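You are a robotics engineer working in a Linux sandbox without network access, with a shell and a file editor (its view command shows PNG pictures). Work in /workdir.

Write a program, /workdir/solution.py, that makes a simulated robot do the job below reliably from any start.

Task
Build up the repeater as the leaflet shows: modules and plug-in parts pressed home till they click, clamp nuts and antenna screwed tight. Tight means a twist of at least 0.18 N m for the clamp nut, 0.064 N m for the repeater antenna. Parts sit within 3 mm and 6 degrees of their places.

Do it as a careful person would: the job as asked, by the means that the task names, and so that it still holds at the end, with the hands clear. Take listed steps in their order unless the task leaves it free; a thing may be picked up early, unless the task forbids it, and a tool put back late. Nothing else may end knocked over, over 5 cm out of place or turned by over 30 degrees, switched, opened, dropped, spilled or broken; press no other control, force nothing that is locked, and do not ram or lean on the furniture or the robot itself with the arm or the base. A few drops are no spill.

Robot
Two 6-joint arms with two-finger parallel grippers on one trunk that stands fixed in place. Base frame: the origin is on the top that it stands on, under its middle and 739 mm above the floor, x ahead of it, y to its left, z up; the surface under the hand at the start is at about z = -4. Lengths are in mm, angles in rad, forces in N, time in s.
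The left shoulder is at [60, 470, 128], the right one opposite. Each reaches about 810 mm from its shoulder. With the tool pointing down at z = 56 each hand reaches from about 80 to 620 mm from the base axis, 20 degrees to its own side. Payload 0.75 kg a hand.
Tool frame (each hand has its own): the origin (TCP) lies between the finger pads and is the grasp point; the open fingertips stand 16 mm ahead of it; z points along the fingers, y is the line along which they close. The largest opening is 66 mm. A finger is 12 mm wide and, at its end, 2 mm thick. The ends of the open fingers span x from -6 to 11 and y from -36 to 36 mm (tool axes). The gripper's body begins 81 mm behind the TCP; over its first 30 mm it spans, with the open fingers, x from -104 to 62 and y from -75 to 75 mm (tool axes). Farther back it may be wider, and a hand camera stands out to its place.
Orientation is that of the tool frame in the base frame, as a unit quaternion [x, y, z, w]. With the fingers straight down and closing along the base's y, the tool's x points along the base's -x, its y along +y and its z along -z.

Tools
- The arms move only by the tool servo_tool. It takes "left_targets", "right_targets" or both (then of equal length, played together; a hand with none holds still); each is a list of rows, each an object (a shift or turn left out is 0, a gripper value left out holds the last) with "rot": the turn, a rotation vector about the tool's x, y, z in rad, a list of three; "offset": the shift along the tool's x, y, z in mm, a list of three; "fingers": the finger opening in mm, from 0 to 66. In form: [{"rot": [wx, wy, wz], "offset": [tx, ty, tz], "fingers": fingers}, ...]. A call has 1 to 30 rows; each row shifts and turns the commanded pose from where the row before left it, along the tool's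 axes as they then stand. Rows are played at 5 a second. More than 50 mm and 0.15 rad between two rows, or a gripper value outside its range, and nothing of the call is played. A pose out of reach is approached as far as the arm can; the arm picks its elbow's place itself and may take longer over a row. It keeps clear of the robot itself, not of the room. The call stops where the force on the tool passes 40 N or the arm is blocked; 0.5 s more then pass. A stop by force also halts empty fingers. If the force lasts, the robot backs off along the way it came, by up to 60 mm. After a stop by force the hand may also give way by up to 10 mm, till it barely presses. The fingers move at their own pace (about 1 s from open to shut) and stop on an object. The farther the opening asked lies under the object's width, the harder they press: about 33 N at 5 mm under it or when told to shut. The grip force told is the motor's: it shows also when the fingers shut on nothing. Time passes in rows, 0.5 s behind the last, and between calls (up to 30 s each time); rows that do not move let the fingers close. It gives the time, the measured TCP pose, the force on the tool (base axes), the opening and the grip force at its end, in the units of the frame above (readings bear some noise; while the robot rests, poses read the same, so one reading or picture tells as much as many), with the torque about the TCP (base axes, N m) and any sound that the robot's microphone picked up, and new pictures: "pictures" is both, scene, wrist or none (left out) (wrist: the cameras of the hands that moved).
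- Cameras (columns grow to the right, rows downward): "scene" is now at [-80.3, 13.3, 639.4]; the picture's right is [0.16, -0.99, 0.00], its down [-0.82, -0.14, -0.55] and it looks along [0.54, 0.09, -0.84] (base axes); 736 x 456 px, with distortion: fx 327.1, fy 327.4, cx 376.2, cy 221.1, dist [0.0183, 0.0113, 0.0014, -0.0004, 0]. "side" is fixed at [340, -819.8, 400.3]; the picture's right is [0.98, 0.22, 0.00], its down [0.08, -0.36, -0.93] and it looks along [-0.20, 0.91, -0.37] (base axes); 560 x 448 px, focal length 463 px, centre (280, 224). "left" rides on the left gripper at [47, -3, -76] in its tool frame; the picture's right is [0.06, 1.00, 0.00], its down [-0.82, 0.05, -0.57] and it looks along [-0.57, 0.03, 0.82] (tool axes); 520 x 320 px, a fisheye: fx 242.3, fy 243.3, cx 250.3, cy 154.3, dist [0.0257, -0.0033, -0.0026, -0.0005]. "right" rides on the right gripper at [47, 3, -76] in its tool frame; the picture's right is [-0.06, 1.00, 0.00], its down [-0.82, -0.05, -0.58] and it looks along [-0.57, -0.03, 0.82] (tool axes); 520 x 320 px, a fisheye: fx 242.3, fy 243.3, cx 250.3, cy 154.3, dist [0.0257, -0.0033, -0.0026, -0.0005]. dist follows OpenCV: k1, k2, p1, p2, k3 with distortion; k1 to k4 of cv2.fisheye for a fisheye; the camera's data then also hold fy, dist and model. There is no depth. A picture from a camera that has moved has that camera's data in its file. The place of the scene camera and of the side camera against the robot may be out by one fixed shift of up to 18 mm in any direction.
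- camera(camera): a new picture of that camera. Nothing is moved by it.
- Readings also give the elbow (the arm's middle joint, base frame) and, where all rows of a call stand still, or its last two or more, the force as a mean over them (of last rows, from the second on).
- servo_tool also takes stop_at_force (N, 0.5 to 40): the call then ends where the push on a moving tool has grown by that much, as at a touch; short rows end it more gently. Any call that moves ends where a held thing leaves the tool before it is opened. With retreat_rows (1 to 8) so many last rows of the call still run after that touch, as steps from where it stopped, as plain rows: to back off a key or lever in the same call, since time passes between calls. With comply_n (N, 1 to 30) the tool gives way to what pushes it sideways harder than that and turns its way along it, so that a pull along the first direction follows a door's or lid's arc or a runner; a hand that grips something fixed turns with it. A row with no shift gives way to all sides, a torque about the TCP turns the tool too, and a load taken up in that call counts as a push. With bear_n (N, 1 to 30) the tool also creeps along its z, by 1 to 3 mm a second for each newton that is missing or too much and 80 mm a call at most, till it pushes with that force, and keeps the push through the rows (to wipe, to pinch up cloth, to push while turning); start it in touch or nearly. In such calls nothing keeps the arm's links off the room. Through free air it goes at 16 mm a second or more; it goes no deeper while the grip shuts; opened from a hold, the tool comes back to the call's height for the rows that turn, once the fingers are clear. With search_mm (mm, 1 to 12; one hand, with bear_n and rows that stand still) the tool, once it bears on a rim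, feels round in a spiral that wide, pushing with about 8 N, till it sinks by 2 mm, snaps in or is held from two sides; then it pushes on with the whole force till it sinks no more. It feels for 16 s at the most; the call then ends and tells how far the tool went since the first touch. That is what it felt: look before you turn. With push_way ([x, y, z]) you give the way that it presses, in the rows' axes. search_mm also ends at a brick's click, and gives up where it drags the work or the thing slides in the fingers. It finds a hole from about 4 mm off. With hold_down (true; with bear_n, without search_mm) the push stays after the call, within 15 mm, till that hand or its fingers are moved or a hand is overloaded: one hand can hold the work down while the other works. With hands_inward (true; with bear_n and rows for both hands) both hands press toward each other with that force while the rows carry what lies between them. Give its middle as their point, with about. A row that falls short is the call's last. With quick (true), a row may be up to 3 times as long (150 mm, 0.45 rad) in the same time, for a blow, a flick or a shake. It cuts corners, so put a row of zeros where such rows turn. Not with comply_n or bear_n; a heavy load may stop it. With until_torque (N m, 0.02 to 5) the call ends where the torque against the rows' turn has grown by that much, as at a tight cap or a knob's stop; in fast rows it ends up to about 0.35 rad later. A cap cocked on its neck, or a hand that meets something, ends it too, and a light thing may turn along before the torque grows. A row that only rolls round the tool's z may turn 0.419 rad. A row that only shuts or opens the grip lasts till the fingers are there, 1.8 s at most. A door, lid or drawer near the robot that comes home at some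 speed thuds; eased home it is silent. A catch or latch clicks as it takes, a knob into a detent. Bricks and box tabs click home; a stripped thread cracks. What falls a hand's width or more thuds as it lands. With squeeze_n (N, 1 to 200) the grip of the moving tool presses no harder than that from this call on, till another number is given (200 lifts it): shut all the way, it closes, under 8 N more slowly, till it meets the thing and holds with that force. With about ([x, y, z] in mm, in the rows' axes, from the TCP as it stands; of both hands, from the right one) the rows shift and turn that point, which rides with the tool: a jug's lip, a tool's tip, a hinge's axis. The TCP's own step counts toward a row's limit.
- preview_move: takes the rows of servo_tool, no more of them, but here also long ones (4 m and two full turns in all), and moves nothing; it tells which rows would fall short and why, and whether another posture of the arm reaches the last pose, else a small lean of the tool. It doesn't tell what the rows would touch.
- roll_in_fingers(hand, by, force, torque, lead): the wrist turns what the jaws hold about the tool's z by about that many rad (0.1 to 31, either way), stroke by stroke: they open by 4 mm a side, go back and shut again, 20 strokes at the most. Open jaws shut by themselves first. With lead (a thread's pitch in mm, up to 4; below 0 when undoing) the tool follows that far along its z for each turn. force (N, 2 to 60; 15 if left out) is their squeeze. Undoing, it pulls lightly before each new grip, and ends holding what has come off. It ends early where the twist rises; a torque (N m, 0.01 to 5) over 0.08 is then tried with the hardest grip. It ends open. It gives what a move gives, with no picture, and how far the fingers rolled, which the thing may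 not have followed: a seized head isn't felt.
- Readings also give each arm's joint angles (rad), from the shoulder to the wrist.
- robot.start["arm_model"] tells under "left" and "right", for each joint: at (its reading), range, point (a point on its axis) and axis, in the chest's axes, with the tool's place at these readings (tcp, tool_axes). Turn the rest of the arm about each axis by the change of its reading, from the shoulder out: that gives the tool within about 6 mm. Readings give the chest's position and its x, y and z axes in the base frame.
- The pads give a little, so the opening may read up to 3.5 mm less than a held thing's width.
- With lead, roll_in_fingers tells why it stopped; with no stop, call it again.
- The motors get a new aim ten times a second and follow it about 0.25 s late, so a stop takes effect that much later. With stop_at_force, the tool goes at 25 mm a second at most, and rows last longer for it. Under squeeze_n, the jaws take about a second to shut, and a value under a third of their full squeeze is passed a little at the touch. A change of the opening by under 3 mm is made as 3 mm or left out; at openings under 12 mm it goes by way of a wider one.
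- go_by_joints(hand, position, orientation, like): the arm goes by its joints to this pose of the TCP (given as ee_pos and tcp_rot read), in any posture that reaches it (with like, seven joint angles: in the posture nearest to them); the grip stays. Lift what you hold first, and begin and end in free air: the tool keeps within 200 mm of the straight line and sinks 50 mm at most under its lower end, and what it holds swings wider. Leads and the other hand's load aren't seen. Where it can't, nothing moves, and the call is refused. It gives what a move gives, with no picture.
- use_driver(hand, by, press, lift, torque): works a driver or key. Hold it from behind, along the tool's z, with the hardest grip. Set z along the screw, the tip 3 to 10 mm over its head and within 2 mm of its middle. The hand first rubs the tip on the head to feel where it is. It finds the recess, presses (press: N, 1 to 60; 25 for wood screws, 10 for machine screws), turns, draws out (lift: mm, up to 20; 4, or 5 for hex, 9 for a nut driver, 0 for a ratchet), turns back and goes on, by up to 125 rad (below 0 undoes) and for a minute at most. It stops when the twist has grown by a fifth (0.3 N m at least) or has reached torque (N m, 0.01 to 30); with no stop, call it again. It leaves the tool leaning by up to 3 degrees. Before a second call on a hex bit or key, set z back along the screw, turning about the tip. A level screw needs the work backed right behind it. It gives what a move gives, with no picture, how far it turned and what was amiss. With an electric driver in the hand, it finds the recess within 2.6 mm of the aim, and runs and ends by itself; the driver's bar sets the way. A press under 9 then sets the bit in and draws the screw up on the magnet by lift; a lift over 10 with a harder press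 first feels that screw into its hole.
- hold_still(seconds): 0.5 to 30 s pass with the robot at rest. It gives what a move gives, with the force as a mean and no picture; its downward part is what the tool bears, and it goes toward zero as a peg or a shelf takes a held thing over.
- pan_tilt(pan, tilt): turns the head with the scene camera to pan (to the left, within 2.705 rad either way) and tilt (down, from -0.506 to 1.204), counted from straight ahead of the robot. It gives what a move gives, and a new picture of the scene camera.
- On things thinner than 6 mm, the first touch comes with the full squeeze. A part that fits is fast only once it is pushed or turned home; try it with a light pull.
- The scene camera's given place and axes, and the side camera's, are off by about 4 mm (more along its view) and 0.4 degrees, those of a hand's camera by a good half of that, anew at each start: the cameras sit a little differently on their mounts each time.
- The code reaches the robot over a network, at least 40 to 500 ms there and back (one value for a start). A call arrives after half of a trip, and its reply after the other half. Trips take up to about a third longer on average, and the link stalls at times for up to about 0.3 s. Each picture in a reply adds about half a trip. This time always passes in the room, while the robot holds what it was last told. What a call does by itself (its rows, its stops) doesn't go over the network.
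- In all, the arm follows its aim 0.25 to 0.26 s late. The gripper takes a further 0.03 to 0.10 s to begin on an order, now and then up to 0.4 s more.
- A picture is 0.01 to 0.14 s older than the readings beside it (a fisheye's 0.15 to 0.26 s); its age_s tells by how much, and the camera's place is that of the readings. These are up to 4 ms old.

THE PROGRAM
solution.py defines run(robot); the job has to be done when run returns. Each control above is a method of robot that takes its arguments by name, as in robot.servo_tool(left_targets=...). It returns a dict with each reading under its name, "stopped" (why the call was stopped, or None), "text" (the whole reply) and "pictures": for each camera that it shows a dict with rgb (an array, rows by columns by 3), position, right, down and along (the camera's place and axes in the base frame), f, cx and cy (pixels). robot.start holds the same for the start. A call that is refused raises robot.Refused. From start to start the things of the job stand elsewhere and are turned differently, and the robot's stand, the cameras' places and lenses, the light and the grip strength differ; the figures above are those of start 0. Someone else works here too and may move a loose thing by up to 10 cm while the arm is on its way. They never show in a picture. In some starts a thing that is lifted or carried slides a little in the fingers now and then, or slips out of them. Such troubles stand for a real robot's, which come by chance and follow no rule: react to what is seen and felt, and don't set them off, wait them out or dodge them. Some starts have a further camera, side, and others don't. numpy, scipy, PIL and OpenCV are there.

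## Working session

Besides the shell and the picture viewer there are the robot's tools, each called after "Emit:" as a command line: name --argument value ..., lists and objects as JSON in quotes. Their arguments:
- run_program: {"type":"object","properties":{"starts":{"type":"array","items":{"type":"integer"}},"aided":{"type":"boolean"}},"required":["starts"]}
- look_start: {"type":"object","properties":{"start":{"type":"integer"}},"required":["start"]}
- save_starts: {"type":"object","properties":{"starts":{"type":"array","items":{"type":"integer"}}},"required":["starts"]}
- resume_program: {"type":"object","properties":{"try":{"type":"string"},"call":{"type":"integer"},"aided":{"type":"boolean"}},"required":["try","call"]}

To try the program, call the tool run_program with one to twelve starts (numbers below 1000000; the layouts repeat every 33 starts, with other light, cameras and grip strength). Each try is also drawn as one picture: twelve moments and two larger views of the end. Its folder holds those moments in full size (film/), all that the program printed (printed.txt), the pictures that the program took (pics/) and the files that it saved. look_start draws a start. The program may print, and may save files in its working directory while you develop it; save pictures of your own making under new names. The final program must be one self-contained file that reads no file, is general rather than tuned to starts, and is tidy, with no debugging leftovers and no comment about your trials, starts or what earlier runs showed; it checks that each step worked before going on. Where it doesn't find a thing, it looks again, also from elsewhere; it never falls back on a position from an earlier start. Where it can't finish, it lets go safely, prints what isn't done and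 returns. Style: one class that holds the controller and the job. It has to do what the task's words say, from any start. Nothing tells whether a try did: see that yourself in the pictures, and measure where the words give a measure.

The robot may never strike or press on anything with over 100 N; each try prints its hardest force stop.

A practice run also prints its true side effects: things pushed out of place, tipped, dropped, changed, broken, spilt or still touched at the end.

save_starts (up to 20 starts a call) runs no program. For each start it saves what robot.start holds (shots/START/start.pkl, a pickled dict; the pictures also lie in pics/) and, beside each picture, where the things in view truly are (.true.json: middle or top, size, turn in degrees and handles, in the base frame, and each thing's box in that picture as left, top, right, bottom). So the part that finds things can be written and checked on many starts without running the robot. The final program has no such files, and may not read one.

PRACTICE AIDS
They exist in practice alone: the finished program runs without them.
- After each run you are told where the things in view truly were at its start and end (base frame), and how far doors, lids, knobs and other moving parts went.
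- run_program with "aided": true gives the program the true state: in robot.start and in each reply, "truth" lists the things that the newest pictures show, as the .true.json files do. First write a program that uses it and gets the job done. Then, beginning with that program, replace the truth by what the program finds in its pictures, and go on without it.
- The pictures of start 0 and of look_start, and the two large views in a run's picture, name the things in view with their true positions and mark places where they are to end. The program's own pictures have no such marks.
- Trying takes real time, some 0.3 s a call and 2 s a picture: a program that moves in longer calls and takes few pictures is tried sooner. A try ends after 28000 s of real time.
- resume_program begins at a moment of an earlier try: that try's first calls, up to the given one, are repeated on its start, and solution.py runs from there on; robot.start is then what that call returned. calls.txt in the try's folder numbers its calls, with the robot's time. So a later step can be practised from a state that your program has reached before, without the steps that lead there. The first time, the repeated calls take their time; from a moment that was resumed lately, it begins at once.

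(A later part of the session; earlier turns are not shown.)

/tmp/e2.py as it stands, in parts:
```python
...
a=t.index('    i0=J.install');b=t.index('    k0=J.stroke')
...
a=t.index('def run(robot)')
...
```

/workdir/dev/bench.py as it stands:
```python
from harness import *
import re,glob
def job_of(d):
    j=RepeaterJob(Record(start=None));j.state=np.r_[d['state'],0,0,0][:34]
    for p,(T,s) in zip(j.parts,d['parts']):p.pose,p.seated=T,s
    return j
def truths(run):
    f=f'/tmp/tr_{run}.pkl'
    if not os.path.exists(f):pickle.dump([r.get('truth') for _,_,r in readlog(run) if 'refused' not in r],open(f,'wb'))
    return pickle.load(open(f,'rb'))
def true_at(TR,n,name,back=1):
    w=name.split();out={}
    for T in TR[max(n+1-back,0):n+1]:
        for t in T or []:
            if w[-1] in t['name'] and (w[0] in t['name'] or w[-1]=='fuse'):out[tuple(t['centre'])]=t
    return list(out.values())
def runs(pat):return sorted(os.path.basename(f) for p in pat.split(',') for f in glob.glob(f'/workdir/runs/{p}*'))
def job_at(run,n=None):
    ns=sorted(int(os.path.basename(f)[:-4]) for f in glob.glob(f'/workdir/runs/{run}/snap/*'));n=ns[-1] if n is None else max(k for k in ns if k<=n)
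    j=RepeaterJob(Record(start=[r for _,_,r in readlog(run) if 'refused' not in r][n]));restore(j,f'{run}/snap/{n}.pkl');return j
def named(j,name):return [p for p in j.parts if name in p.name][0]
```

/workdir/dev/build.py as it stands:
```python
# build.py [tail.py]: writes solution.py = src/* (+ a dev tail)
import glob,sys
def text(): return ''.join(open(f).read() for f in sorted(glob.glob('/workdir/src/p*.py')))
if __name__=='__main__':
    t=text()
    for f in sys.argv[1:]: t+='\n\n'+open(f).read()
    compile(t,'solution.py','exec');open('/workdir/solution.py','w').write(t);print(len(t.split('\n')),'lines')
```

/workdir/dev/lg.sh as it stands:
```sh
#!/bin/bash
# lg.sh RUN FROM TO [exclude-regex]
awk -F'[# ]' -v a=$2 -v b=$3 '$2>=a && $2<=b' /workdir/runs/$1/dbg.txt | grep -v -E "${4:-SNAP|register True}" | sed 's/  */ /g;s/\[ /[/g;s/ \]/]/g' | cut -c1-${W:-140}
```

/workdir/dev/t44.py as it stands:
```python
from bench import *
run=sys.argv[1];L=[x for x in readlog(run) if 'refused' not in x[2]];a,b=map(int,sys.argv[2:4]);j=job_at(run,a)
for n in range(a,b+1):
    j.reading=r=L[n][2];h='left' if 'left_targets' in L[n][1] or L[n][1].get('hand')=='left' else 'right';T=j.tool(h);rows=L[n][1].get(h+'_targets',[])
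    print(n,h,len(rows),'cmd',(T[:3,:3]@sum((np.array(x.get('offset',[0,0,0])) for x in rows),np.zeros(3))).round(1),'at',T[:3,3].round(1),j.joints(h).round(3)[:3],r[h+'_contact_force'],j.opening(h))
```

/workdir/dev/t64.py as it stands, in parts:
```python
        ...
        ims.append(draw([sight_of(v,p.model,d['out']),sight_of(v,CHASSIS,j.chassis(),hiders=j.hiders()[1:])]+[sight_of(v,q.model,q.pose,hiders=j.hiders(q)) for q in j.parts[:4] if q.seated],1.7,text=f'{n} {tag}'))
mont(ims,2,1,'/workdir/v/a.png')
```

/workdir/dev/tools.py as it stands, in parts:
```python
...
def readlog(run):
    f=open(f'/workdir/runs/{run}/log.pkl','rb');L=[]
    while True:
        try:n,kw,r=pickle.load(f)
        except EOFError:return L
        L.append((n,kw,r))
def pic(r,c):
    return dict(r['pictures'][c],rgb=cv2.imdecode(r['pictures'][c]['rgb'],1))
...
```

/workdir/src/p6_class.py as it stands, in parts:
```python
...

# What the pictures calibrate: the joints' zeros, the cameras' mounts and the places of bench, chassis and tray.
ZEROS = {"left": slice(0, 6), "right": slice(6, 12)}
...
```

Emit:
run_program --starts '[297,299,303,306,307,308,309,310,311]' --aided true

```text
start 297: the program ran to its end; ended at 1995 s after 799 calls; force stops 0; side effects: none; picture: runs/032_start297/film.png
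truly, at the start (base frame, mm): clamp bar middle [161.0, 145.0, 10.0], turned -85.0 degrees; power module middle [397.0, 431.0, 9.0], turned -105.0 degrees; receiver module middle [53.0, 224.0, 9.0], turned -87.0 degrees; control module middle [349.0, 658.0, 9.0], turned -66.0 degrees; transmitter module middle [250.0, 441.0, 9.0], turned 163.0 degrees; orange link plug middle [68.0, -215.0, -1.0], turned -21.0 degrees; white link plug middle [44.0, 114.0, -1.0], turned 87.0 degrees; black link plug middle [518.0, -196.0, -1.0], turned -178.0 degrees; purple channel crystal middle [196.0, -341.0, -1.0], turned 0.0 degrees; teal channel crystal middle [156.0, -282.0, -1.0], turned 41.0 degrees; pink channel crystal middle [445.0, -99.0, -1.0], turned 82.0 degrees; brown channel crystal middle [174.0, -83.0, -1.0], turned 15.0 degrees; blade fuse middle [404.0, 89.0, -2.0], turned 170.0 degrees; blade fuse middle [280.0, -305.0, -2.0], turned -114.0 degrees; plan key middle [222.0, -251.0, 24.0], turned -89.0 degrees; squelch knob middle [161.0, -22.0, 2.0], turned -41.0 degrees
truly, at the end (base frame, mm): clamp bar middle [332.0, 142.0, 70.0], turned -89.0 degrees; power module middle [286.0, 218.0, 35.0], turned -89.0 degrees; receiver module middle [287.0, 166.0, 35.0], turned -89.0 degrees; control module middle [288.0, 114.0, 40.0], turned -89.0 degrees; transmitter module middle [288.0, 62.0, 35.0], turned -89.0 degrees; orange link plug middle [238.0, 192.0, 70.0], turned 91.0 degrees; white link plug middle [239.0, 140.0, 70.0], turned 90.0 degrees; black link plug middle [240.0, 88.0, 70.0], turned -89.0 degrees; purple channel crystal middle [271.0, 166.0, 73.0], turned -89.0 degrees; teal channel crystal middle [301.0, 167.0, 73.0], turned 90.0 degrees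; pink channel crystal middle [272.0, 62.0, 73.0], turned 92.0 degrees; brown channel crystal middle [302.0, 63.0, 73.0], turned 90.0 degrees; blade fuse middle [300.0, 218.0, 71.0], turned 90.0 degrees; blade fuse middle [270.0, 219.0, 71.0], turned -89.0 degrees; plan key middle [272.0, 114.0, 78.0], turned -89.0 degrees; squelch knob middle [302.0, 115.0, 74.0], turned -172.0 degrees
#799 The repeater is built up.

start 299: the program ran to its end; ended at 1941 s after 785 calls; force stops 0; side effects: none; picture: runs/032_start299/film.png
truly, at the start (base frame, mm): clamp bar middle [138.0, 65.0, 13.0], turned -69.0 degrees; power module middle [460.0, 347.0, 12.0], turned 83.0 degrees; receiver module middle [277.0, 296.0, 12.0], turned 93.0 degrees; control module middle [430.0, 463.0, 12.0], turned -112.0 degrees; transmitter module middle [90.0, 288.0, 12.0], turned -71.0 degrees; orange link plug middle [58.0, -295.0, 2.0], turned -95.0 degrees; white link plug middle [564.0, -263.0, 2.0], turned -170.0 degrees; black link plug middle [299.0, -399.0, 2.0], turned 11.0 degrees; purple channel crystal middle [392.0, -54.0, 2.0], turned -9.0 degrees; teal channel crystal middle [110.0, -98.0, 2.0], turned -150.0 degrees; pink channel crystal middle [471.0, -353.0, 2.0], turned 29.0 degrees; brown channel crystal middle [26.0, -169.0, 2.0], turned -37.0 degrees; blade fuse middle [112.0, -249.0, 1.0], turned -135.0 degrees; blade fuse middle [454.0, -263.0, 1.0], turned -178.0 degrees; plan key middle [222.0, -339.0, 27.0], turned -89.0 degrees; squelch knob middle [478.0, -198.0, 5.0], turned -59.0 degrees
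truly, at the end (base frame, mm): clamp bar middle [330.0, 53.0, 73.0], turned -89.0 degrees; power module middle [284.0, 131.0, 38.0], turned -89.0 degrees; receiver module middle [285.0, 79.0, 38.0], turned -89.0 degrees; control module middle [285.0, 27.0, 43.0], turned -89.0 degrees; transmitter module middle [286.0, -25.0, 38.0], turned -89.0 degrees; orange link plug middle [236.0, 104.0, 73.0], turned 90.0 degrees; white link plug middle [237.0, 52.0, 74.0], turned -89.0 degrees; black link plug middle [238.0, 0.0, 74.0], turned -88.0 degrees; purple channel crystal middle [269.0, 78.0, 76.0], turned 91.0 degrees; teal channel crystal middle [299.0, 79.0, 76.0], turned 90.0 degrees; pink channel crystal middle [270.0, -26.0, 77.0], turned 91.0 degrees; brown channel crystal middle [300.0, -25.0, 77.0], turned 91.0 degrees; blade fuse middle [268.0, 130.0, 74.0], turned -89.0 degrees; blade fuse middle [298.0, 131.0, 74.0], turned 90.0 degrees; plan key middle [269.0, 26.0, 81.0], turned -89.0 degrees; squelch knob middle [299.0, 27.0, 77.0], turned -172.0 degrees
#785 The repeater is built up.

start 303: the program ran to its end; ended at 1901 s after 758 calls; force stops 0; side effects: none; picture: runs/032_start303/film.png
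truly, at the start (base frame, mm): clamp bar middle [180.0, 45.0, 17.0], turned -88.0 degrees; power module middle [181.0, 276.0, 16.0], turned -49.0 degrees; receiver module middle [394.0, 243.0, 30.0], turned -94.0 degrees; control module middle [248.0, 498.0, 16.0], turned 165.0 degrees; transmitter module middle [479.0, 353.0, 16.0], turned -58.0 degrees; orange link plug middle [95.0, -320.0, 6.0], turned -132.0 degrees; white link plug middle [506.0, -228.0, 6.0], turned 113.0 degrees; black link plug middle [343.0, -114.0, 6.0], turned 175.0 degrees; purple channel crystal middle [128.0, -149.0, 5.0], turned -174.0 degrees; teal channel crystal middle [150.0, -307.0, 5.0], turned -67.0 degrees; pink channel crystal middle [441.0, -53.0, 5.0], turned 86.0 degrees; brown channel crystal middle [52.0, -94.0, 5.0], turned 172.0 degrees; blade fuse middle [442.0, -270.0, 4.0], turned -73.0 degrees; blade fuse middle [91.0, -228.0, 4.0], turned -90.0 degrees; plan key middle [231.0, -341.0, 31.0], turned -93.0 degrees; squelch knob middle [224.0, -181.0, 27.0], turned 56.0 degrees
truly, at the end (base frame, mm): clamp bar middle [368.0, 42.0, 76.0], turned -93.0 degrees; power module middle [327.0, 123.0, 41.0], turned -93.0 degrees; receiver module middle [324.0, 71.0, 41.0], turned -93.0 degrees; control module middle [321.0, 19.0, 47.0], turned -93.0 degrees; transmitter module middle [318.0, -33.0, 42.0], turned -93.0 degrees; orange link plug middle [277.0, 99.0, 77.0], turned 87.0 degrees; white link plug middle [275.0, 47.0, 77.0], turned 87.0 degrees; black link plug middle [272.0, -4.0, 77.0], turned 87.0 degrees; purple channel crystal middle [308.0, 72.0, 80.0], turned 87.0 degrees; teal channel crystal middle [338.0, 70.0, 80.0], turned 87.0 degrees;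 pink channel crystal middle [302.0, -32.0, 80.0], turned 87.0 degrees; brown channel crystal middle [332.0, -34.0, 80.0], turned 85.0 degrees; blade fuse middle [341.0, 122.0, 78.0], turned 86.0 degrees; blade fuse middle [311.0, 124.0, 78.0], turned 87.0 degrees; plan key middle [305.0, 20.0, 85.0], turned 86.0 degrees; squelch knob middle [335.0, 18.0, 81.0], turned -3.0 degrees
#758 The repeater is built up.

start 306: the program ran to its end; ended at 1970 s after 783 calls; force stops 1, the hardest at 42 N; side effects: none; picture: runs/032_start306/film.png
truly, at the start (base frame, mm): clamp bar middle [239.0, 106.0, 15.0], turned -94.0 degrees; power module middle [251.0, 333.0, 14.0], turned 61.0 degrees; receiver module middle [437.0, 247.0, 28.0], turned -98.0 degrees; control module middle [272.0, 496.0, 14.0], turned 28.0 degrees; transmitter module middle [474.0, 384.0, 14.0], turned 51.0 degrees; orange link plug middle [109.0, -328.0, 4.0], turned 127.0 degrees; white link plug middle [126.0, -117.0, 4.0], turned -65.0 degrees; black link plug middle [202.0, -104.0, 4.0], turned 68.0 degrees; purple channel crystal middle [213.0, -285.0, 4.0], turned 68.0 degrees; teal channel crystal middle [255.0, -409.0, 4.0], turned -47.0 degrees; pink channel crystal middle [539.0, -450.0, 4.0], turned -39.0 degrees; brown channel crystal middle [657.0, -238.0, 4.0], turned 51.0 degrees; blade fuse middle [573.0, -390.0, 3.0], turned -155.0 degrees; blade fuse middle [44.0, -97.0, 3.0], turned 174.0 degrees; plan key middle [281.0, -346.0, 29.0], turned -93.0 degrees; squelch knob middle [213.0, -236.0, 7.0], turned 55.0 degrees
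truly, at the end (base frame, mm): clamp bar middle [419.0, 27.0, 75.0], turned 87.0 degrees; power module middle [378.0, 108.0, 40.0], turned -93.0 degrees; receiver module middle [376.0, 56.0, 40.0], turned -93.0 degrees; control module middle [373.0, 4.0, 45.0], turned -93.0 degrees; transmitter module middle [370.0, -48.0, 40.0], turned -93.0 degrees; orange link plug middle [329.0, 84.0, 76.0], turned 87.0 degrees; white link plug middle [326.0, 32.0, 76.0], turned 87.0 degrees; black link plug middle [323.0, -20.0, 76.0], turned 87.0 degrees; purple channel crystal middle [360.0, 57.0, 78.0], turned 88.0 degrees; teal channel crystal middle [390.0, 55.0, 78.0], turned 87.0 degrees; pink channel crystal middle [354.0, -47.0, 79.0], turned 88.0 degrees; brown channel crystal middle [384.0, -49.0, 79.0], turned 86.0 degrees; blade fuse middle [392.0, 107.0, 76.0], turned 86.0 degrees; blade fuse middle [362.0, 109.0, 76.0], turned 87.0 degrees; plan key middle [357.0, 4.0, 84.0], turned -93.0 degrees; squelch knob middle [387.0, 3.0, 79.0], turned -114.0 degrees
#514 front fuse the force on the tool passed its limit at 
#783 The repeater is built up.

start 307: the program ran to its end; ended at 2553 s after 635 calls; force stops 0; side effects: none; picture: runs/032_start307/film.png
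truly, at the start (base frame, mm): clamp bar middle [208.0, 29.0, 17.0], turned -73.0 degrees; power module middle [210.0, 261.0, 16.0], turned 18.0 degrees; receiver module middle [514.0, 363.0, 16.0], turned 100.0 degrees; control module middle [423.0, 516.0, 16.0], turned 107.0 degrees; transmitter module middle [341.0, 400.0, 16.0], turned -106.0 degrees; orange link plug middle [484.0, -2.0, 6.0], turned -65.0 degrees; white link plug middle [157.0, -147.0, 6.0], turned -80.0 degrees; black link plug middle [346.0, -391.0, 6.0], turned 2.0 degrees; purple channel crystal middle [98.0, -282.0, 5.0], turned -142.0 degrees; teal channel crystal middle [253.0, -236.0, 5.0], turned 3.0 degrees; pink channel crystal middle [598.0, -266.0, 5.0], turned 75.0 degrees; brown channel crystal middle [442.0, -110.0, 5.0], turned 88.0 degrees; blade fuse middle [598.0, -196.0, 4.0], turned -159.0 degrees; blade fuse middle [406.0, -399.0, 4.0], turned -16.0 degrees; plan key middle [306.0, -339.0, 31.0], turned -90.0 degrees; squelch knob middle [549.0, -198.0, 9.0], turned 82.0 degrees
truly, at the end (base frame, mm): clamp bar middle [421.0, 51.0, 77.0], turned -90.0 degrees; power module middle [376.0, 129.0, 42.0], turned -90.0 degrees; receiver module middle [376.0, 77.0, 42.0], turned -90.0 degrees; control module middle [376.0, 25.0, 47.0], turned -90.0 degrees; transmitter module middle [376.0, -27.0, 42.0], turned -90.0 degrees; orange link plug middle [484.0, -2.0, 6.0], turned -65.0 degrees; white link plug middle [157.0, -147.0, 6.0], turned -80.0 degrees; black link plug middle [346.0, -391.0, 6.0], turned 2.0 degrees; purple channel crystal middle [98.0, -282.0, 5.0], turned -142.0 degrees; teal channel crystal middle [253.0, -236.0, 5.0], turned 3.0 degrees;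 pink channel crystal middle [598.0, -266.0, 5.0], turned 75.0 degrees; brown channel crystal middle [443.0, -111.0, 5.0], turned 85.0 degrees; blade fuse middle [598.0, -196.0, 4.0], turned -159.0 degrees; blade fuse middle [406.0, -399.0, 4.0], turned -16.0 degrees; plan key middle [306.0, -339.0, 31.0], turned -90.0 degrees; squelch knob middle [549.0, -198.0, 9.0], turned 82.0 degrees
#226 left clamp nut the held thing left the tool; the commande
#269 left clamp nut it is not seen
#419 right clamp nut no free way for the arm
#420 right clamp nut no free way for the arm
#459 right clamp nut it is not seen
#497 right clamp nut it is not seen
#532 right clamp nut it is not seen
#563 right clamp nut it is not seen
#597 right clamp nut it is not seen
#632 right clamp nut it is not seen
#635 Not done: right clamp nut, orange link, white link, black link, rear fuse, front fuse, teal crystal, purple crystal, brown crystal, pink crystal, squelch knob, plan key, antenna.

start 308: the program ran to its end; ended at 1900 s after 711 calls; force stops 0; side effects: none; picture: runs/032_start308/film.png
truly, at the start (base frame, mm): clamp bar middle [224.0, 25.0, 8.0], turned -86.0 degrees; power module middle [459.0, 239.0, 7.0], turned 6.0 degrees; receiver module middle [310.0, 372.0, 7.0], turned -109.0 degrees; control module middle [485.0, 434.0, 7.0], turned 151.0 degrees; transmitter module middle [139.0, 306.0, 7.0], turned -14.0 degrees; orange link plug middle [102.0, -238.0, -3.0], turned -172.0 degrees; white link plug middle [478.0, -13.0, -3.0], turned 108.0 degrees; black link plug middle [258.0, -240.0, -3.0], turned 91.0 degrees; purple channel crystal middle [486.0, -72.0, -4.0], turned 75.0 degrees; teal channel crystal middle [201.0, -196.0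, -4.0], turned 68.0 degrees; pink channel crystal middle [182.0, -269.0, -4.0], turned 172.0 degrees; brown channel crystal middle [214.0, -145.0, -4.0], turned 71.0 degrees; blade fuse middle [124.0, 49.0, -5.0], turned 108.0 degrees; blade fuse middle [135.0, -73.0, -5.0], turned -102.0 degrees; plan key middle [320.0, -358.0, 22.0], turned -86.0 degrees; squelch knob middle [232.0, -395.0, 0.0], turned -178.0 degrees
truly, at the end (base frame, mm): clamp bar middle [405.0, 39.0, 68.0], turned 95.0 degrees; power module middle [353.0, 113.0, 33.0], turned -86.0 degrees; receiver module middle [357.0, 61.0, 33.0], turned -86.0 degrees; control module middle [361.0, 10.0, 38.0], turned -86.0 degrees; transmitter module middle [365.0, -42.0, 33.0], turned -86.0 degrees; orange link plug middle [307.0, 84.0, 68.0], turned 94.0 degrees; white link plug middle [311.0, 32.0, 68.0], turned 94.0 degrees; black link plug middle [315.0, -20.0, 68.0], turned 95.0 degrees; purple channel crystal middle [341.0, 60.0, 71.0], turned 94.0 degrees; teal channel crystal middle [371.0, 63.0, 71.0], turned 94.0 degrees; pink channel crystal middle [349.0, -44.0, 71.0], turned 94.0 degrees; brown channel crystal middle [379.0, -41.0, 71.0], turned 94.0 degrees; blade fuse middle [337.0, 112.0, 69.0], turned 94.0 degrees; blade fuse middle [367.0, 114.0, 69.0], turned 94.0 degrees; plan key middle [345.0, 8.0, 76.0], turned -87.0 degrees; squelch knob middle [375.0, 11.0, 72.0], turned -36.0 degrees
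#711 The repeater is built up.

start 309: the program ran to its end; ended at 1914 s after 731 calls; force stops 0; side effects: none; picture: runs/032_start309/film.png
truly, at the start (base frame, mm): clamp bar middle [201.0, -26.0, 9.0], turned -87.0 degrees; power module middle [163.0, 266.0, 8.0], turned 26.0 degrees; receiver module middle [353.0, 234.0, 8.0], turned -80.0 degrees; control module middle [240.0, 422.0, 8.0], turned 7.0 degrees; transmitter module middle [407.0, 371.0, 8.0], turned -12.0 degrees; orange link plug middle [460.0, -72.0, -2.0], turned -129.0 degrees; white link plug middle [500.0, -186.0, -2.0], turned 132.0 degrees; black link plug middle [437.0, 2.0, -2.0], turned 107.0 degrees; purple channel crystal middle [566.0, -303.0, -2.0], turned -122.0 degrees; teal channel crystal middle [629.0, -211.0, -2.0], turned 133.0 degrees; pink channel crystal middle [655.0, -355.0, -2.0], turned -74.0 degrees; brown channel crystal middle [118.0, -14.0, -2.0], turned 57.0 degrees; blade fuse middle [217.0, -210.0, -3.0], turned -178.0 degrees; blade fuse middle [522.0, -397.0, -3.0], turned 174.0 degrees; plan key middle [307.0, -368.0, 23.0], turned -83.0 degrees; squelch knob middle [299.0, -417.0, 1.0], turned 37.0 degrees
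truly, at the end (base frame, mm): clamp bar middle [375.0, 33.0, 69.0], turned 97.0 degrees; power module middle [321.0, 105.0, 34.0], turned -83.0 degrees; receiver module middle [327.0, 53.0, 34.0], turned -84.0 degrees; control module middle [333.0, 2.0, 39.0], turned -83.0 degrees; transmitter module middle [339.0, -50.0, 34.0], turned -84.0 degrees; orange link plug middle [277.0, 74.0, 69.0], turned 97.0 degrees; white link plug middle [283.0, 22.0, 69.0], turned 97.0 degrees; black link plug middle [289.0, -30.0, 69.0], turned 97.0 degrees; purple channel crystal middle [312.0, 52.0, 72.0], turned 97.0 degrees; teal channel crystal middle [341.0, 55.0, 72.0], turned 97.0 degrees; pink channel crystal middle [324.0, -52.0, 72.0], turned 96.0 degrees; brown channel crystal middle [353.0, -48.0, 72.0], turned 97.0 degrees; blade fuse middle [306.0, 103.0, 70.0], turned 97.0 degrees; blade fuse middle [335.0, 106.0, 70.0], turned 98.0 degrees; plan key middle [317.0, 0.0, 77.0], turned -83.0 degrees; squelch knob middle [347.0, 3.0, 73.0], turned -77.0 degrees
#731 The repeater is built up.

start 310: the program ran to its end; ended at 1971 s after 804 calls; force stops 1, the hardest at 40 N; side effects: none; picture: runs/032_start310/film.png
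truly, at the start (base frame, mm): clamp bar middle [206.0, 78.0, 9.0], turned -69.0 degrees; power module middle [294.0, 365.0, 8.0], turned -107.0 degrees; receiver module middle [385.0, 259.0, 8.0], turned 86.0 degrees; control module middle [427.0, 505.0, 8.0], turned -48.0 degrees; transmitter module middle [545.0, 327.0, 8.0], turned 71.0 degrees; orange link plug middle [214.0, -88.0, -2.0], turned 67.0 degrees; white link plug middle [219.0, -381.0, -2.0], turned 8.0 degrees; black link plug middle [228.0, -235.0, -2.0], turned 6.0 degrees; purple channel crystal middle [202.0, -158.0, -2.0], turned -51.0 degrees; teal channel crystal middle [280.0, -415.0, -2.0], turned 172.0 degrees; pink channel crystal middle [364.0, -410.0, -2.0], turned -165.0 degrees; brown channel crystal middle [136.0, -308.0, -2.0], turned 117.0 degrees; blade fuse middle [642.0, -321.0, -3.0], turned -124.0 degrees; blade fuse middle [431.0, -116.0, -3.0], turned 96.0 degrees; plan key middle [318.0, -350.0, 23.0], turned -88.0 degrees; squelch knob middle [495.0, 8.0, 1.0], turned 40.0 degrees
truly, at the end (base frame, mm): clamp bar middle [422.0, 42.0, 69.0], turned -89.0 degrees; power module middle [375.0, 120.0, 34.0], turned -89.0 degrees; receiver module middle [376.0, 68.0, 34.0], turned -89.0 degrees; control module middle [377.0, 16.0, 39.0], turned -89.0 degrees; transmitter module middle [379.0, -36.0, 34.0], turned -88.0 degrees; orange link plug middle [327.0, 93.0, 70.0], turned 91.0 degrees; white link plug middle [329.0, 41.0, 70.0], turned 92.0 degrees; black link plug middle [330.0, -11.0, 70.0], turned 92.0 degrees; purple channel crystal middle [360.0, 67.0, 72.0], turned 91.0 degrees; teal channel crystal middle [390.0, 68.0, 72.0], turned 91.0 degrees; pink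 channel crystal middle [363.0, -37.0, 73.0], turned 92.0 degrees; brown channel crystal middle [393.0, -36.0, 73.0], turned 92.0 degrees; blade fuse middle [389.0, 120.0, 70.0], turned 92.0 degrees; blade fuse middle [359.0, 119.0, 70.0], turned 91.0 degrees; plan key middle [361.0, 15.0, 78.0], turned -88.0 degrees; squelch knob middle [391.0, 16.0, 73.0], turned -16.0 degrees
#534 front fuse the force on the tool passed its limit at 
#804 The repeater is built up.

start 311: the program ran to its end; ended at 2128 s after 841 calls; force stops 0; side effects: none; picture: runs/032_start311/film.png
truly, at the start (base frame, mm): clamp bar middle [206.0, 67.0, 12.0], turned -74.0 degrees; power module middle [116.0, 286.0, 11.0], turned 34.0 degrees; receiver module middle [313.0, 546.0, 11.0], turned 165.0 degrees; control module middle [447.0, 460.0, 11.0], turned -136.0 degrees; transmitter module middle [282.0, 269.0, 25.0], turned -74.0 degrees; orange link plug middle [250.0, -379.0, 1.0], turned -106.0 degrees; white link plug middle [537.0, -152.0, 1.0], turned 108.0 degrees; black link plug middle [365.0, -61.0, 1.0], turned -175.0 degrees; purple channel crystal middle [408.0, -345.0, 0.0], turned 92.0 degrees; teal channel crystal middle [604.0, -343.0, 0.0], turned -173.0 degrees; pink channel crystal middle [504.0, -251.0, 0.0], turned -175.0 degrees; brown channel crystal middle [158.0, -215.0, 0.0], turned 149.0 degrees; blade fuse middle [536.0, -331.0, -1.0], turned -31.0 degrees; blade fuse middle [247.0, -181.0, -1.0], turned -78.0 degrees; plan key middle [307.0, -301.0, 26.0], turned -84.0 degrees; squelch knob middle [376.0, -169.0, 22.0], turned -101.0 degrees
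truly, at the end (base frame, mm): clamp bar middle [377.0, 99.0, 71.0], turned -84.0 degrees; power module middle [324.0, 172.0, 36.0], turned -84.0 degrees; receiver module middle [329.0, 120.0, 36.0], turned -84.0 degrees; control module middle [335.0, 68.0, 41.0], turned -84.0 degrees; transmitter module middle [341.0, 16.0, 37.0], turned -84.0 degrees; orange link plug middle [279.0, 140.0, 72.0], turned 96.0 degrees; white link plug middle [285.0, 89.0, 72.0], turned 96.0 degrees; black link plug middle [290.0, 37.0, 72.0], turned 97.0 degrees; purple channel crystal middle [314.0, 118.0, 75.0], turned 95.0 degrees; teal channel crystal middle [343.0, 121.0, 74.0], turned 97.0 degrees; pink channel crystal middle [325.0, 15.0, 75.0], turned 97.0 degrees; brown channel crystal middle [355.0, 18.0, 75.0], turned 95.0 degrees; blade fuse middle [308.0, 170.0, 73.0], turned -83.0 degrees; blade fuse middle [338.0, 173.0, 73.0], turned 96.0 degrees; plan key middle [319.0, 66.0, 80.0], turned -82.0 degrees; squelch knob middle [349.0, 70.0, 76.0], turned -86.0 degrees
#67 receiver module it is not where it was
#176 clamp bar the held thing left the tool; the commande
#293 right clamp nut it is not where it was
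#663 pink crystal the held thing left the tool; the commande
#841 The repeater is built up.
```

```bash
cd /workdir; sort -k3 -n /tmp/mem.txt | tail -1; W=150 dev/lg.sh 032_start307 195 462 "stroke|register|grew" | grep -v "^#[0-9]* [0-9]* found" | head -120
```

```text
Mem:            3984        1822        1600          13         849        2162
#199 564 grip 0.77/32 [-0.3 -0.1 -0.8 -0. 1.6 0.2]
#199 564 miss [0.2 -0.9 18.6 0.2 -0. 0.3] [3.1 -4. 7.3] out aim [0.2 -0.2] lag [0.1 -0.2 6.4]
#204 572 grip 0.75/32 [1.8 0.1 1.5 0. 3.8 0.]
#204 572 miss [4.3 0.3 21. 0.3 1.6 -0.1] [7.6 -9.2 13.4] out aim [1.5 0.2] lag [0.8 0.1 5.1]
#209 580 grip 0.72/32 [-0.3 -0.1 -0.7 0. 2. 0.1]
#209 580 miss [-2.9 -1.6 6.7 -0.2 -1.8 0.] [1.2 -2.4 1.1] IN aim [-1.2 -0.5] lag [0.5 -0.9 -4.4]
#212 585 fingers 20 -> 20.2 off [0.4 -0.5 0.] moved [0.1 -0. 0.] 0.1
#213 588 check_seat 0.92/27 [-3.1 -1.1 3.4 -0.1 0.6 -0.1]
#213 588 DONE clamp bar
#213 588 BEGIN left clamp nut
#217 606 inspect left clamp nut right 0.91 False [164. -73. 8.] [0. 0. 1.] [0.91]
#218 610 inspect left clamp nut right 0.94 True [164. -73. 8.] [0. -0. 1.] [0.92, 0.94]
#218 610 PLAN left clamp nut left w25 c3.2 g0.6 15>15 seat
#221 627 approach 0.97/43 [281.1 -118.5 -80. 0.2 -0.1 90.]
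#224 632 fingers 0 -> 24.2 off [-0.5 -1. 1.3] moved [0.2 -1. 0.1] 31.1
#225 635 SLID 0.64/58 [0. -1.5 0.6 0.5 -0. -0.]
#226 637 servo_tool: stopped in row 5 (left hand): the held thing left the tool; | stopped in row 5 (left hand): the held thing left the tool; the com
#226 637 MISHAP left clamp nut the held thing left the tool; the commande
#233 661 inspect left clamp nut right 0.28 False [144. 13. 54.] [-0.1 -1. 0.3] [0.56]
#235 671 SEARCH left clamp nut [127. 4. 60.] .29 .59* .49 .00 .62 .52
#236 677 inspect left clamp nut right 0.28 False [110. 23. 53.] [-0. -0.7 0.7] [0.28]
#236 677 SEARCH left clamp nut [202. -197. 14.] .50 .25 .34 .00 .53 .52 .12 .11 .50 .32 .19 .37 .57* .00 .28 .00 .31 .00 .43 .33 .31 .50 .52 .47 .45 .
#237 690 inspect left clamp nut right 0.35 False [198. -206. 14.] [-0. -0.7 0.7] [0.39]
#237 690 CALL survey
#254 758 SEARCH left clamp nut [124. 121. 14.] .37 .42 .36 .38 .58* .50 .48 .54 .37 .32 .41 .50 .27 .39 .13 .38 .42 .32 .40 .42 .35 .49 .00 .54 .39 .4
#257 780 inspect left clamp nut right 0.59 False [134. 127. 15.] [0.1 -0.9 0.5] [0.59]
#259 789 inspect left clamp nut right 0.52 True [123. 123. 13.] [-0. -1. 0.] [0.0, 0.52]
#261 799 inspect left clamp nut right 0.43 True [129. 126. 14.] [-0. -0.7 0.7] [0.28, 0.51, 0.48]
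#261 799 SEARCH left clamp nut [92. -152. 14.] .36 .41 .28 .33 .48* .51 .37 .32 .29 .38 .43 .50 .14 .20 .00 .54 .40 .46 .47 .45 .27 .39 .28 .33 .48 .4
#262 813 inspect left clamp nut right 0.38 False [93. -146. 14.] [-0. 0.7 0.7] [0.38]
#263 817 inspect left clamp nut right 0.30 True [79. -153. 24.] [0. -0.7 0.7] [0.3, 0.3]
#263 817 SEARCH left clamp nut [444. -93. 7.] .94*
#264 835 inspect left clamp nut right 0.06 False [431. -71. 14.] [-0. 0.7 0.7] [0.13]
#264 835 SEARCH left clamp nut [699. -429. 6.] .37 .42 .29 .33 .52 .46 .28 .39 .28 .51 .38 .46 .14 .27 .37 .33 .14 .34 .00 .68* .42 .26 .51 .28 .50 .6
#266 858 inspect left clamp nut right 0.48 False [701. -441. 14.] [-0. -0.7 0.7] [0.48]
#267 862 inspect left clamp nut right 0.33 False [691. -445. 14.] [-0. 0.7 -0.7] [0.39, 0.23]
#267 862 SEARCH left clamp nut [165. -221. 14.] .37 .42 .29 .33 .52 .46 .28 .39 .28 .51 .38 .46 .14 .27 .37 .33 .14 .34 .42 .26 .51 .28 .50 .60* .38 .
#269 886 inspect left clamp nut right 0.33 False [170. -213. 13.] [-0. -0.7 0.7] [0.35]
#269 886 MISHAP left clamp nut it is not seen
#270 888 CALL survey
#284 948 SEARCH left clamp nut [405. -172. 7.] .95*
#286 960 inspect left clamp nut right 0.93 False [404. -171. 7.] [0. -0. 1.] [0.93]
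#287 964 inspect left clamp nut right 0.94 True [405. -172. 7.] [0. 0. 1.] [0.93, 0.94]
#287 964 PLAN left clamp nut right w25 c5.2 g0.6 7>8 [100. -240. 7.]
#288 968 approach 0.95/41 [519. -218.8 -82.6 0. -0. -150.7]
#291 973 fingers 0 -> 24.5 off [-0.4 -0.2 0.2] moved [-0.2 0. -0.3] 31.0
#292 976 grip 0.77/56 [0.1 -0.4 -0.8 -0.2 -0. -0.]
#293 982 SLID 0.67/56 [0.1 -0.1 -0.3 -0.1 0.1 -0.]
#297 987 fingers 38 -> 37.4 off [-0.1 -0. -0.] moved [0.5 -0.5 -0.1] 0.0
#298 989 PLAN left clamp nut left w25 c1.0 g0.0 38>38 seat
#302 1006 approach 0.96/43 [216.4 -285.7 -81.1 -0.1 -0.1 45.]
#305 1011 fingers 0 -> 24.7 off [1. -0.8 -0.2] moved [0.1 -0.7 0.1] 31.1
#306 1013 grip 0.83/58 [0.1 -0.8 -0.7 0.3 0.3 -0.]
#307 1017 grip 0.79/58 [-0. -0.6 0.3 -0.1 -0.1 -0.]
#308 1019 grip 0.78/58 [-0. -0.6 0.3 -0.1 -0. -0.]
#311 1024 grip 0.81/58 [0.4 -1.2 0.4 -0.1 -0.1 0.]
#311 1024 miss [-0.1 -0.2 7.4 0.1 -0.1 -0.2] [1.6 1.7 8.1] IN aim [0. 0.] lag [-0.5 0.8 3.3]
#314 1028 fingers 29 -> 29.3 off [0. -0. -0.] moved [0. 0. 0.] 0.0
#315 1031 check_seat 0.84/43 [-1.1 0.2 9.5 -1. 1.7 -0.1]
#382 1156 check_seat 0.82/44 [1.3 -0.3 2. -0.9 -3.2 -158.1]
#382 1156 DONE left clamp nut
#382 1156 BEGIN right clamp nut
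#387 1173 inspect right clamp nut right 0.47 False [112. -49. 58.] [0.3 0.6 0.7] [0.47]
#388 1179 inspect right clamp nut right 0.42 False [117. -55. 57.] [0.3 0.6 0.7] [0.42, 0.41]
#391 1195 SEARCH right clamp nut [126. 123. 14.] .32 .39 .54 .36 .58* .55 .54 .31 .51 .00 .00 .49 .55 .59 .44 .39 .19 .40 .24 .00 .19 .44 .41 .35 .36 
#392 1207 inspect right clamp nut right 0.29 False [124. 123. 13.] [-0. -0.7 -0.7] [0.29]
#392 1207 SEARCH right clamp nut [-42. -191. 7.] .53* .36 .54 .00 .00 .48 .56 .58 .44 .40 .20 .44 .24 .00 .40 .29 .40 .43 .29 .00 .00 .00 .23 .17 .37 
#396 1234 inspect right clamp nut left 0.39 False [-44. -188. 25.] [0. -0.7 -0.7] [0.39]
#398 1245 inspect right clamp nut left 0.36 True [-43. -193. 23.] [-0. -1. 0.] [0.0, 0.36]
#398 1245 CALL survey
#413 1315 SEARCH right clamp nut [86. -144. 23.] .48 .61* .46 .42 .34 .36 .27 .26 .50 .42 .20 .00 .19 .34 .56 .51 .47 .66 .20 .44 .33 .37 .32 .20 .52 
#416 1338 inspect right clamp nut right 0.39 False [89. -148. 24.] [0. -0.7 0.7] [0.39]
#417 1342 inspect right clamp nut right 0.65 False [79. -155. 27.] [0.5 -0.8 -0.1] [0.0, 0.65]
#419 1355 inspect right clamp nut right 0.25 False [88. -145. 13.] [0. 0.7 -0.7] [0.29, 0.14, 0.55]
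#419 1355 SEARCH right clamp nut [692. -430. 14.] .48 .42 .20 .60 .35 .38 .26 .28 .47 .38 .21 .00 .54 .51 .42 .64 .31 .42 .19 .33 .47 .21 .57 .52 .36 
#419 1355 MISHAP right clamp nut no free way for the arm
#420 1366 MISHAP right clamp nut no free way for the arm
#424 1387 inspect right clamp nut right 0.48 False [676. -432. 14.] [-0. -0.7 0.7] [0.48]
#425 1390 inspect right clamp nut right 0.46 False [690. -434. 14.] [-0. -0.7 0.7] [0.41, 0.5]
#426 1392 inspect right clamp nut right 0.44 True [694. -438. 13.] [-0. 0.7 -0.7] [0.36, 0.45, 0.49]
#428 1402 SEARCH right clamp nut [657. -165. 12.] .41 .34 .37 .00 .54* .00
#429 1410 inspect right clamp nut right 0.00 False [653. -161. 14.] [0. 0.7 0.7] [0.0]
#429 1410 SEARCH right clamp nut [477. -67. 15.] .16 .00 .48* .00
#431 1419 inspect right clamp nut right 0.34 False [483. -50. 14.] [0. 0.7 0.7] [0.34]
#431 1419 CALL survey
#445 1482 SEARCH right clamp nut [447. 34. 22.] .19 .63* .42 .37 .24 .00 .27 .51 .41 .17 .40 .19 .31 .41 .29 .34 .34 .41 .48 .31 .23 .47 .21 .48 .30 .
#447 1499 inspect right clamp nut right 0.31 False [446. 32. 22.] [-0. 0.7 0.7] [0.35]
#447 1499 SEARCH right clamp nut [214. 310. 14.] .42 .37 .24 .00 .27 .51* .41 .17 .40 .19 .29 .34 .34 .41 .48 .31 .23 .47 .21 .48 .30 .49 .25 .18 .44 
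#449 1514 inspect right clamp nut right 0.39 False [208. 310. 12.] [0. -1. -0.] [0.39]
#451 1522 inspect right clamp nut right 0.34 False [214. 327. 14.] [-0. 0.7 0.7] [0.2, 0.46]
#451 1522 SEARCH right clamp nut [15. -50. 86.] .56* .35 .35 .22 .24 .00 .41 .17 .40 .19 .29 .34 .34 .41 .48 .31 .23 .47
#455 1553 inspect right clamp nut left 0.48 False [6. -40. 85.] [-0. -0.7 0.7] [0.48]
#456 1560 inspect right clamp nut left 0.29 True [1. -32. 86.] [0. -0.7 -0.7] [0.29, 0.0]
#456 1560 SEARCH right clamp nut [7. 24. 86.] .36 .22 .24 .00 .36 .29 .25 .31 .36 .39 .16 .35 .22 .44 .56 .16 .48 .32 .43 .39 .44 .34 .49 .39 .36 .30 
#457 1575 inspect right clamp nut left 0.41 False [1. 22. 86.] [-0. -0.7 -0.7] [0.41]
#458 1579 inspect right clamp nut left 0.39 True [2. 23. 85.] [-0. -0.7 -0.7] [0.43, 0.35]
#458 1579 SEARCH right clamp nut [109. 50. 96.] .24 .00 .38 .31 .40 .28 .42 .43 .27 .34 .14 .47* .30 .50 .56 .16 .52 .36 .37 .30 .19 .29 .39 .29 .46 .
#459 1590 inspect right clamp nut left 0.33 False [115. 49. 85.] [0. -0.7 0.7] [0.33]
#459 1590 MISHAP right clamp nut it is not seen
#460 1592 CALL survey
```

View /workdir/runs/032_start307/film.png

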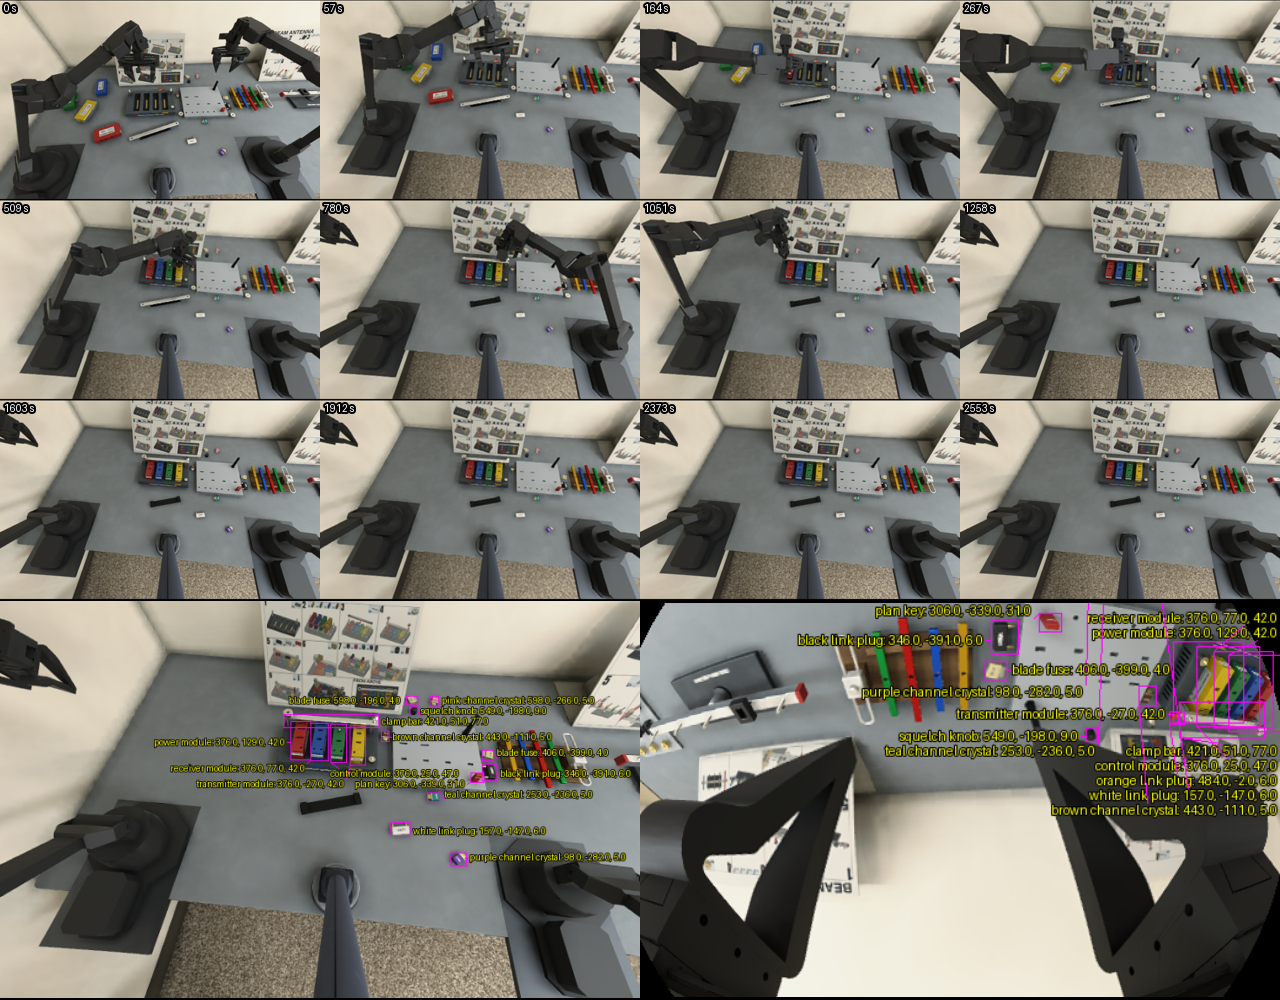

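```bash
cd /workdir/dev && cat mont.py harness.py | head -60; cat t44.py >/dev/null; python t44.py 032_start307 224 228; python - <<'EOF'
from bench import *
L=[x for x in readlog('032_start307') if 'refused' not in x[2]]
ims=[]
for n in range(233,256):
    r=L[n][2]
    for c in r.get('pictures',{}):
        if c=='scene':continue
        im=pic(r,c)['rgb'][...,::-1].copy();cv2.putText(im,f'{n}{c}',(4,14),0,.5,(0,255,255),1);ims.append(im)
ims=ims[:12]
cv2.imwrite('/workdir/v/a.png',np.vstack([np.hstack(ims[i:i+3]) for i in range(0,12,3)]))
EOF
```

```text
import cv2,numpy as np,sys
def mont(ims,cols,scale=1,out=None,interp=cv2.INTER_CUBIC):
    ims=[cv2.imread(i) if isinstance(i,str) else i for i in ims]
    ims=[cv2.resize(i,None,fx=scale,fy=scale,interpolation=interp) if scale!=1 else i for i in ims]
    h=max(i.shape[0] for i in ims);w=max(i.shape[1] for i in ims)
    rows=(len(ims)+cols-1)//cols
    M=np.zeros((rows*h,cols*w,3),np.uint8)
    for k,i in enumerate(ims): M[k//cols*h:k//cols*h+i.shape[0],k%cols*w:k%cols*w+i.shape[1]]=i if i.ndim==3 else i[...,None]
    if out: cv2.imwrite(out,M)
    return M
if __name__=='__main__':
    mont(sys.argv[4:],int(sys.argv[2]),float(sys.argv[3]),sys.argv[1])
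import os,sys
os.environ.setdefault('OPENBLAS_NUM_THREADS','1');sys.path.insert(0,'/workdir/dev')
import build
_f=f'/tmp/built_{os.getpid()%7}.py';open(_f,'w').write(build.text())
exec(compile(build.text(),_f,'exec'))
exec(compile(open('/workdir/dev/tools.py').read(),'/workdir/dev/tools.py','exec'))
224 left 2 cmd [0. 0. 0.] at [ 299.4 -110.3   28.9] [-1.15  0.97  0.7 ] [-1.8, 2.2, 1.8] 24.2
225 left 8 cmd [ 2.6 -0.3 52.9] at [ 298.9 -107.8   64.7] [-1.15  0.95  0.61] [1.6, -5.1, -4.1] 24.2
226 left 25 cmd [  4.8 180.   64.7] at [376.2 -77.6 173.1] [-1.    0.81  0.55] [-4.8, 7.7, -3.5] 0.0
227 left 2 cmd [-0.   0.3 18.8] at [376.7 -78.1 175.3] [-1.    0.81  0.54] [2.3, -2.9, -4.8] 0.0
228 left 0 cmd [0. 0. 0.] at [377.1 -78.5 175.8] [-1.    0.81  0.55] [10.1, -15.9, 4.5] 0.0
```

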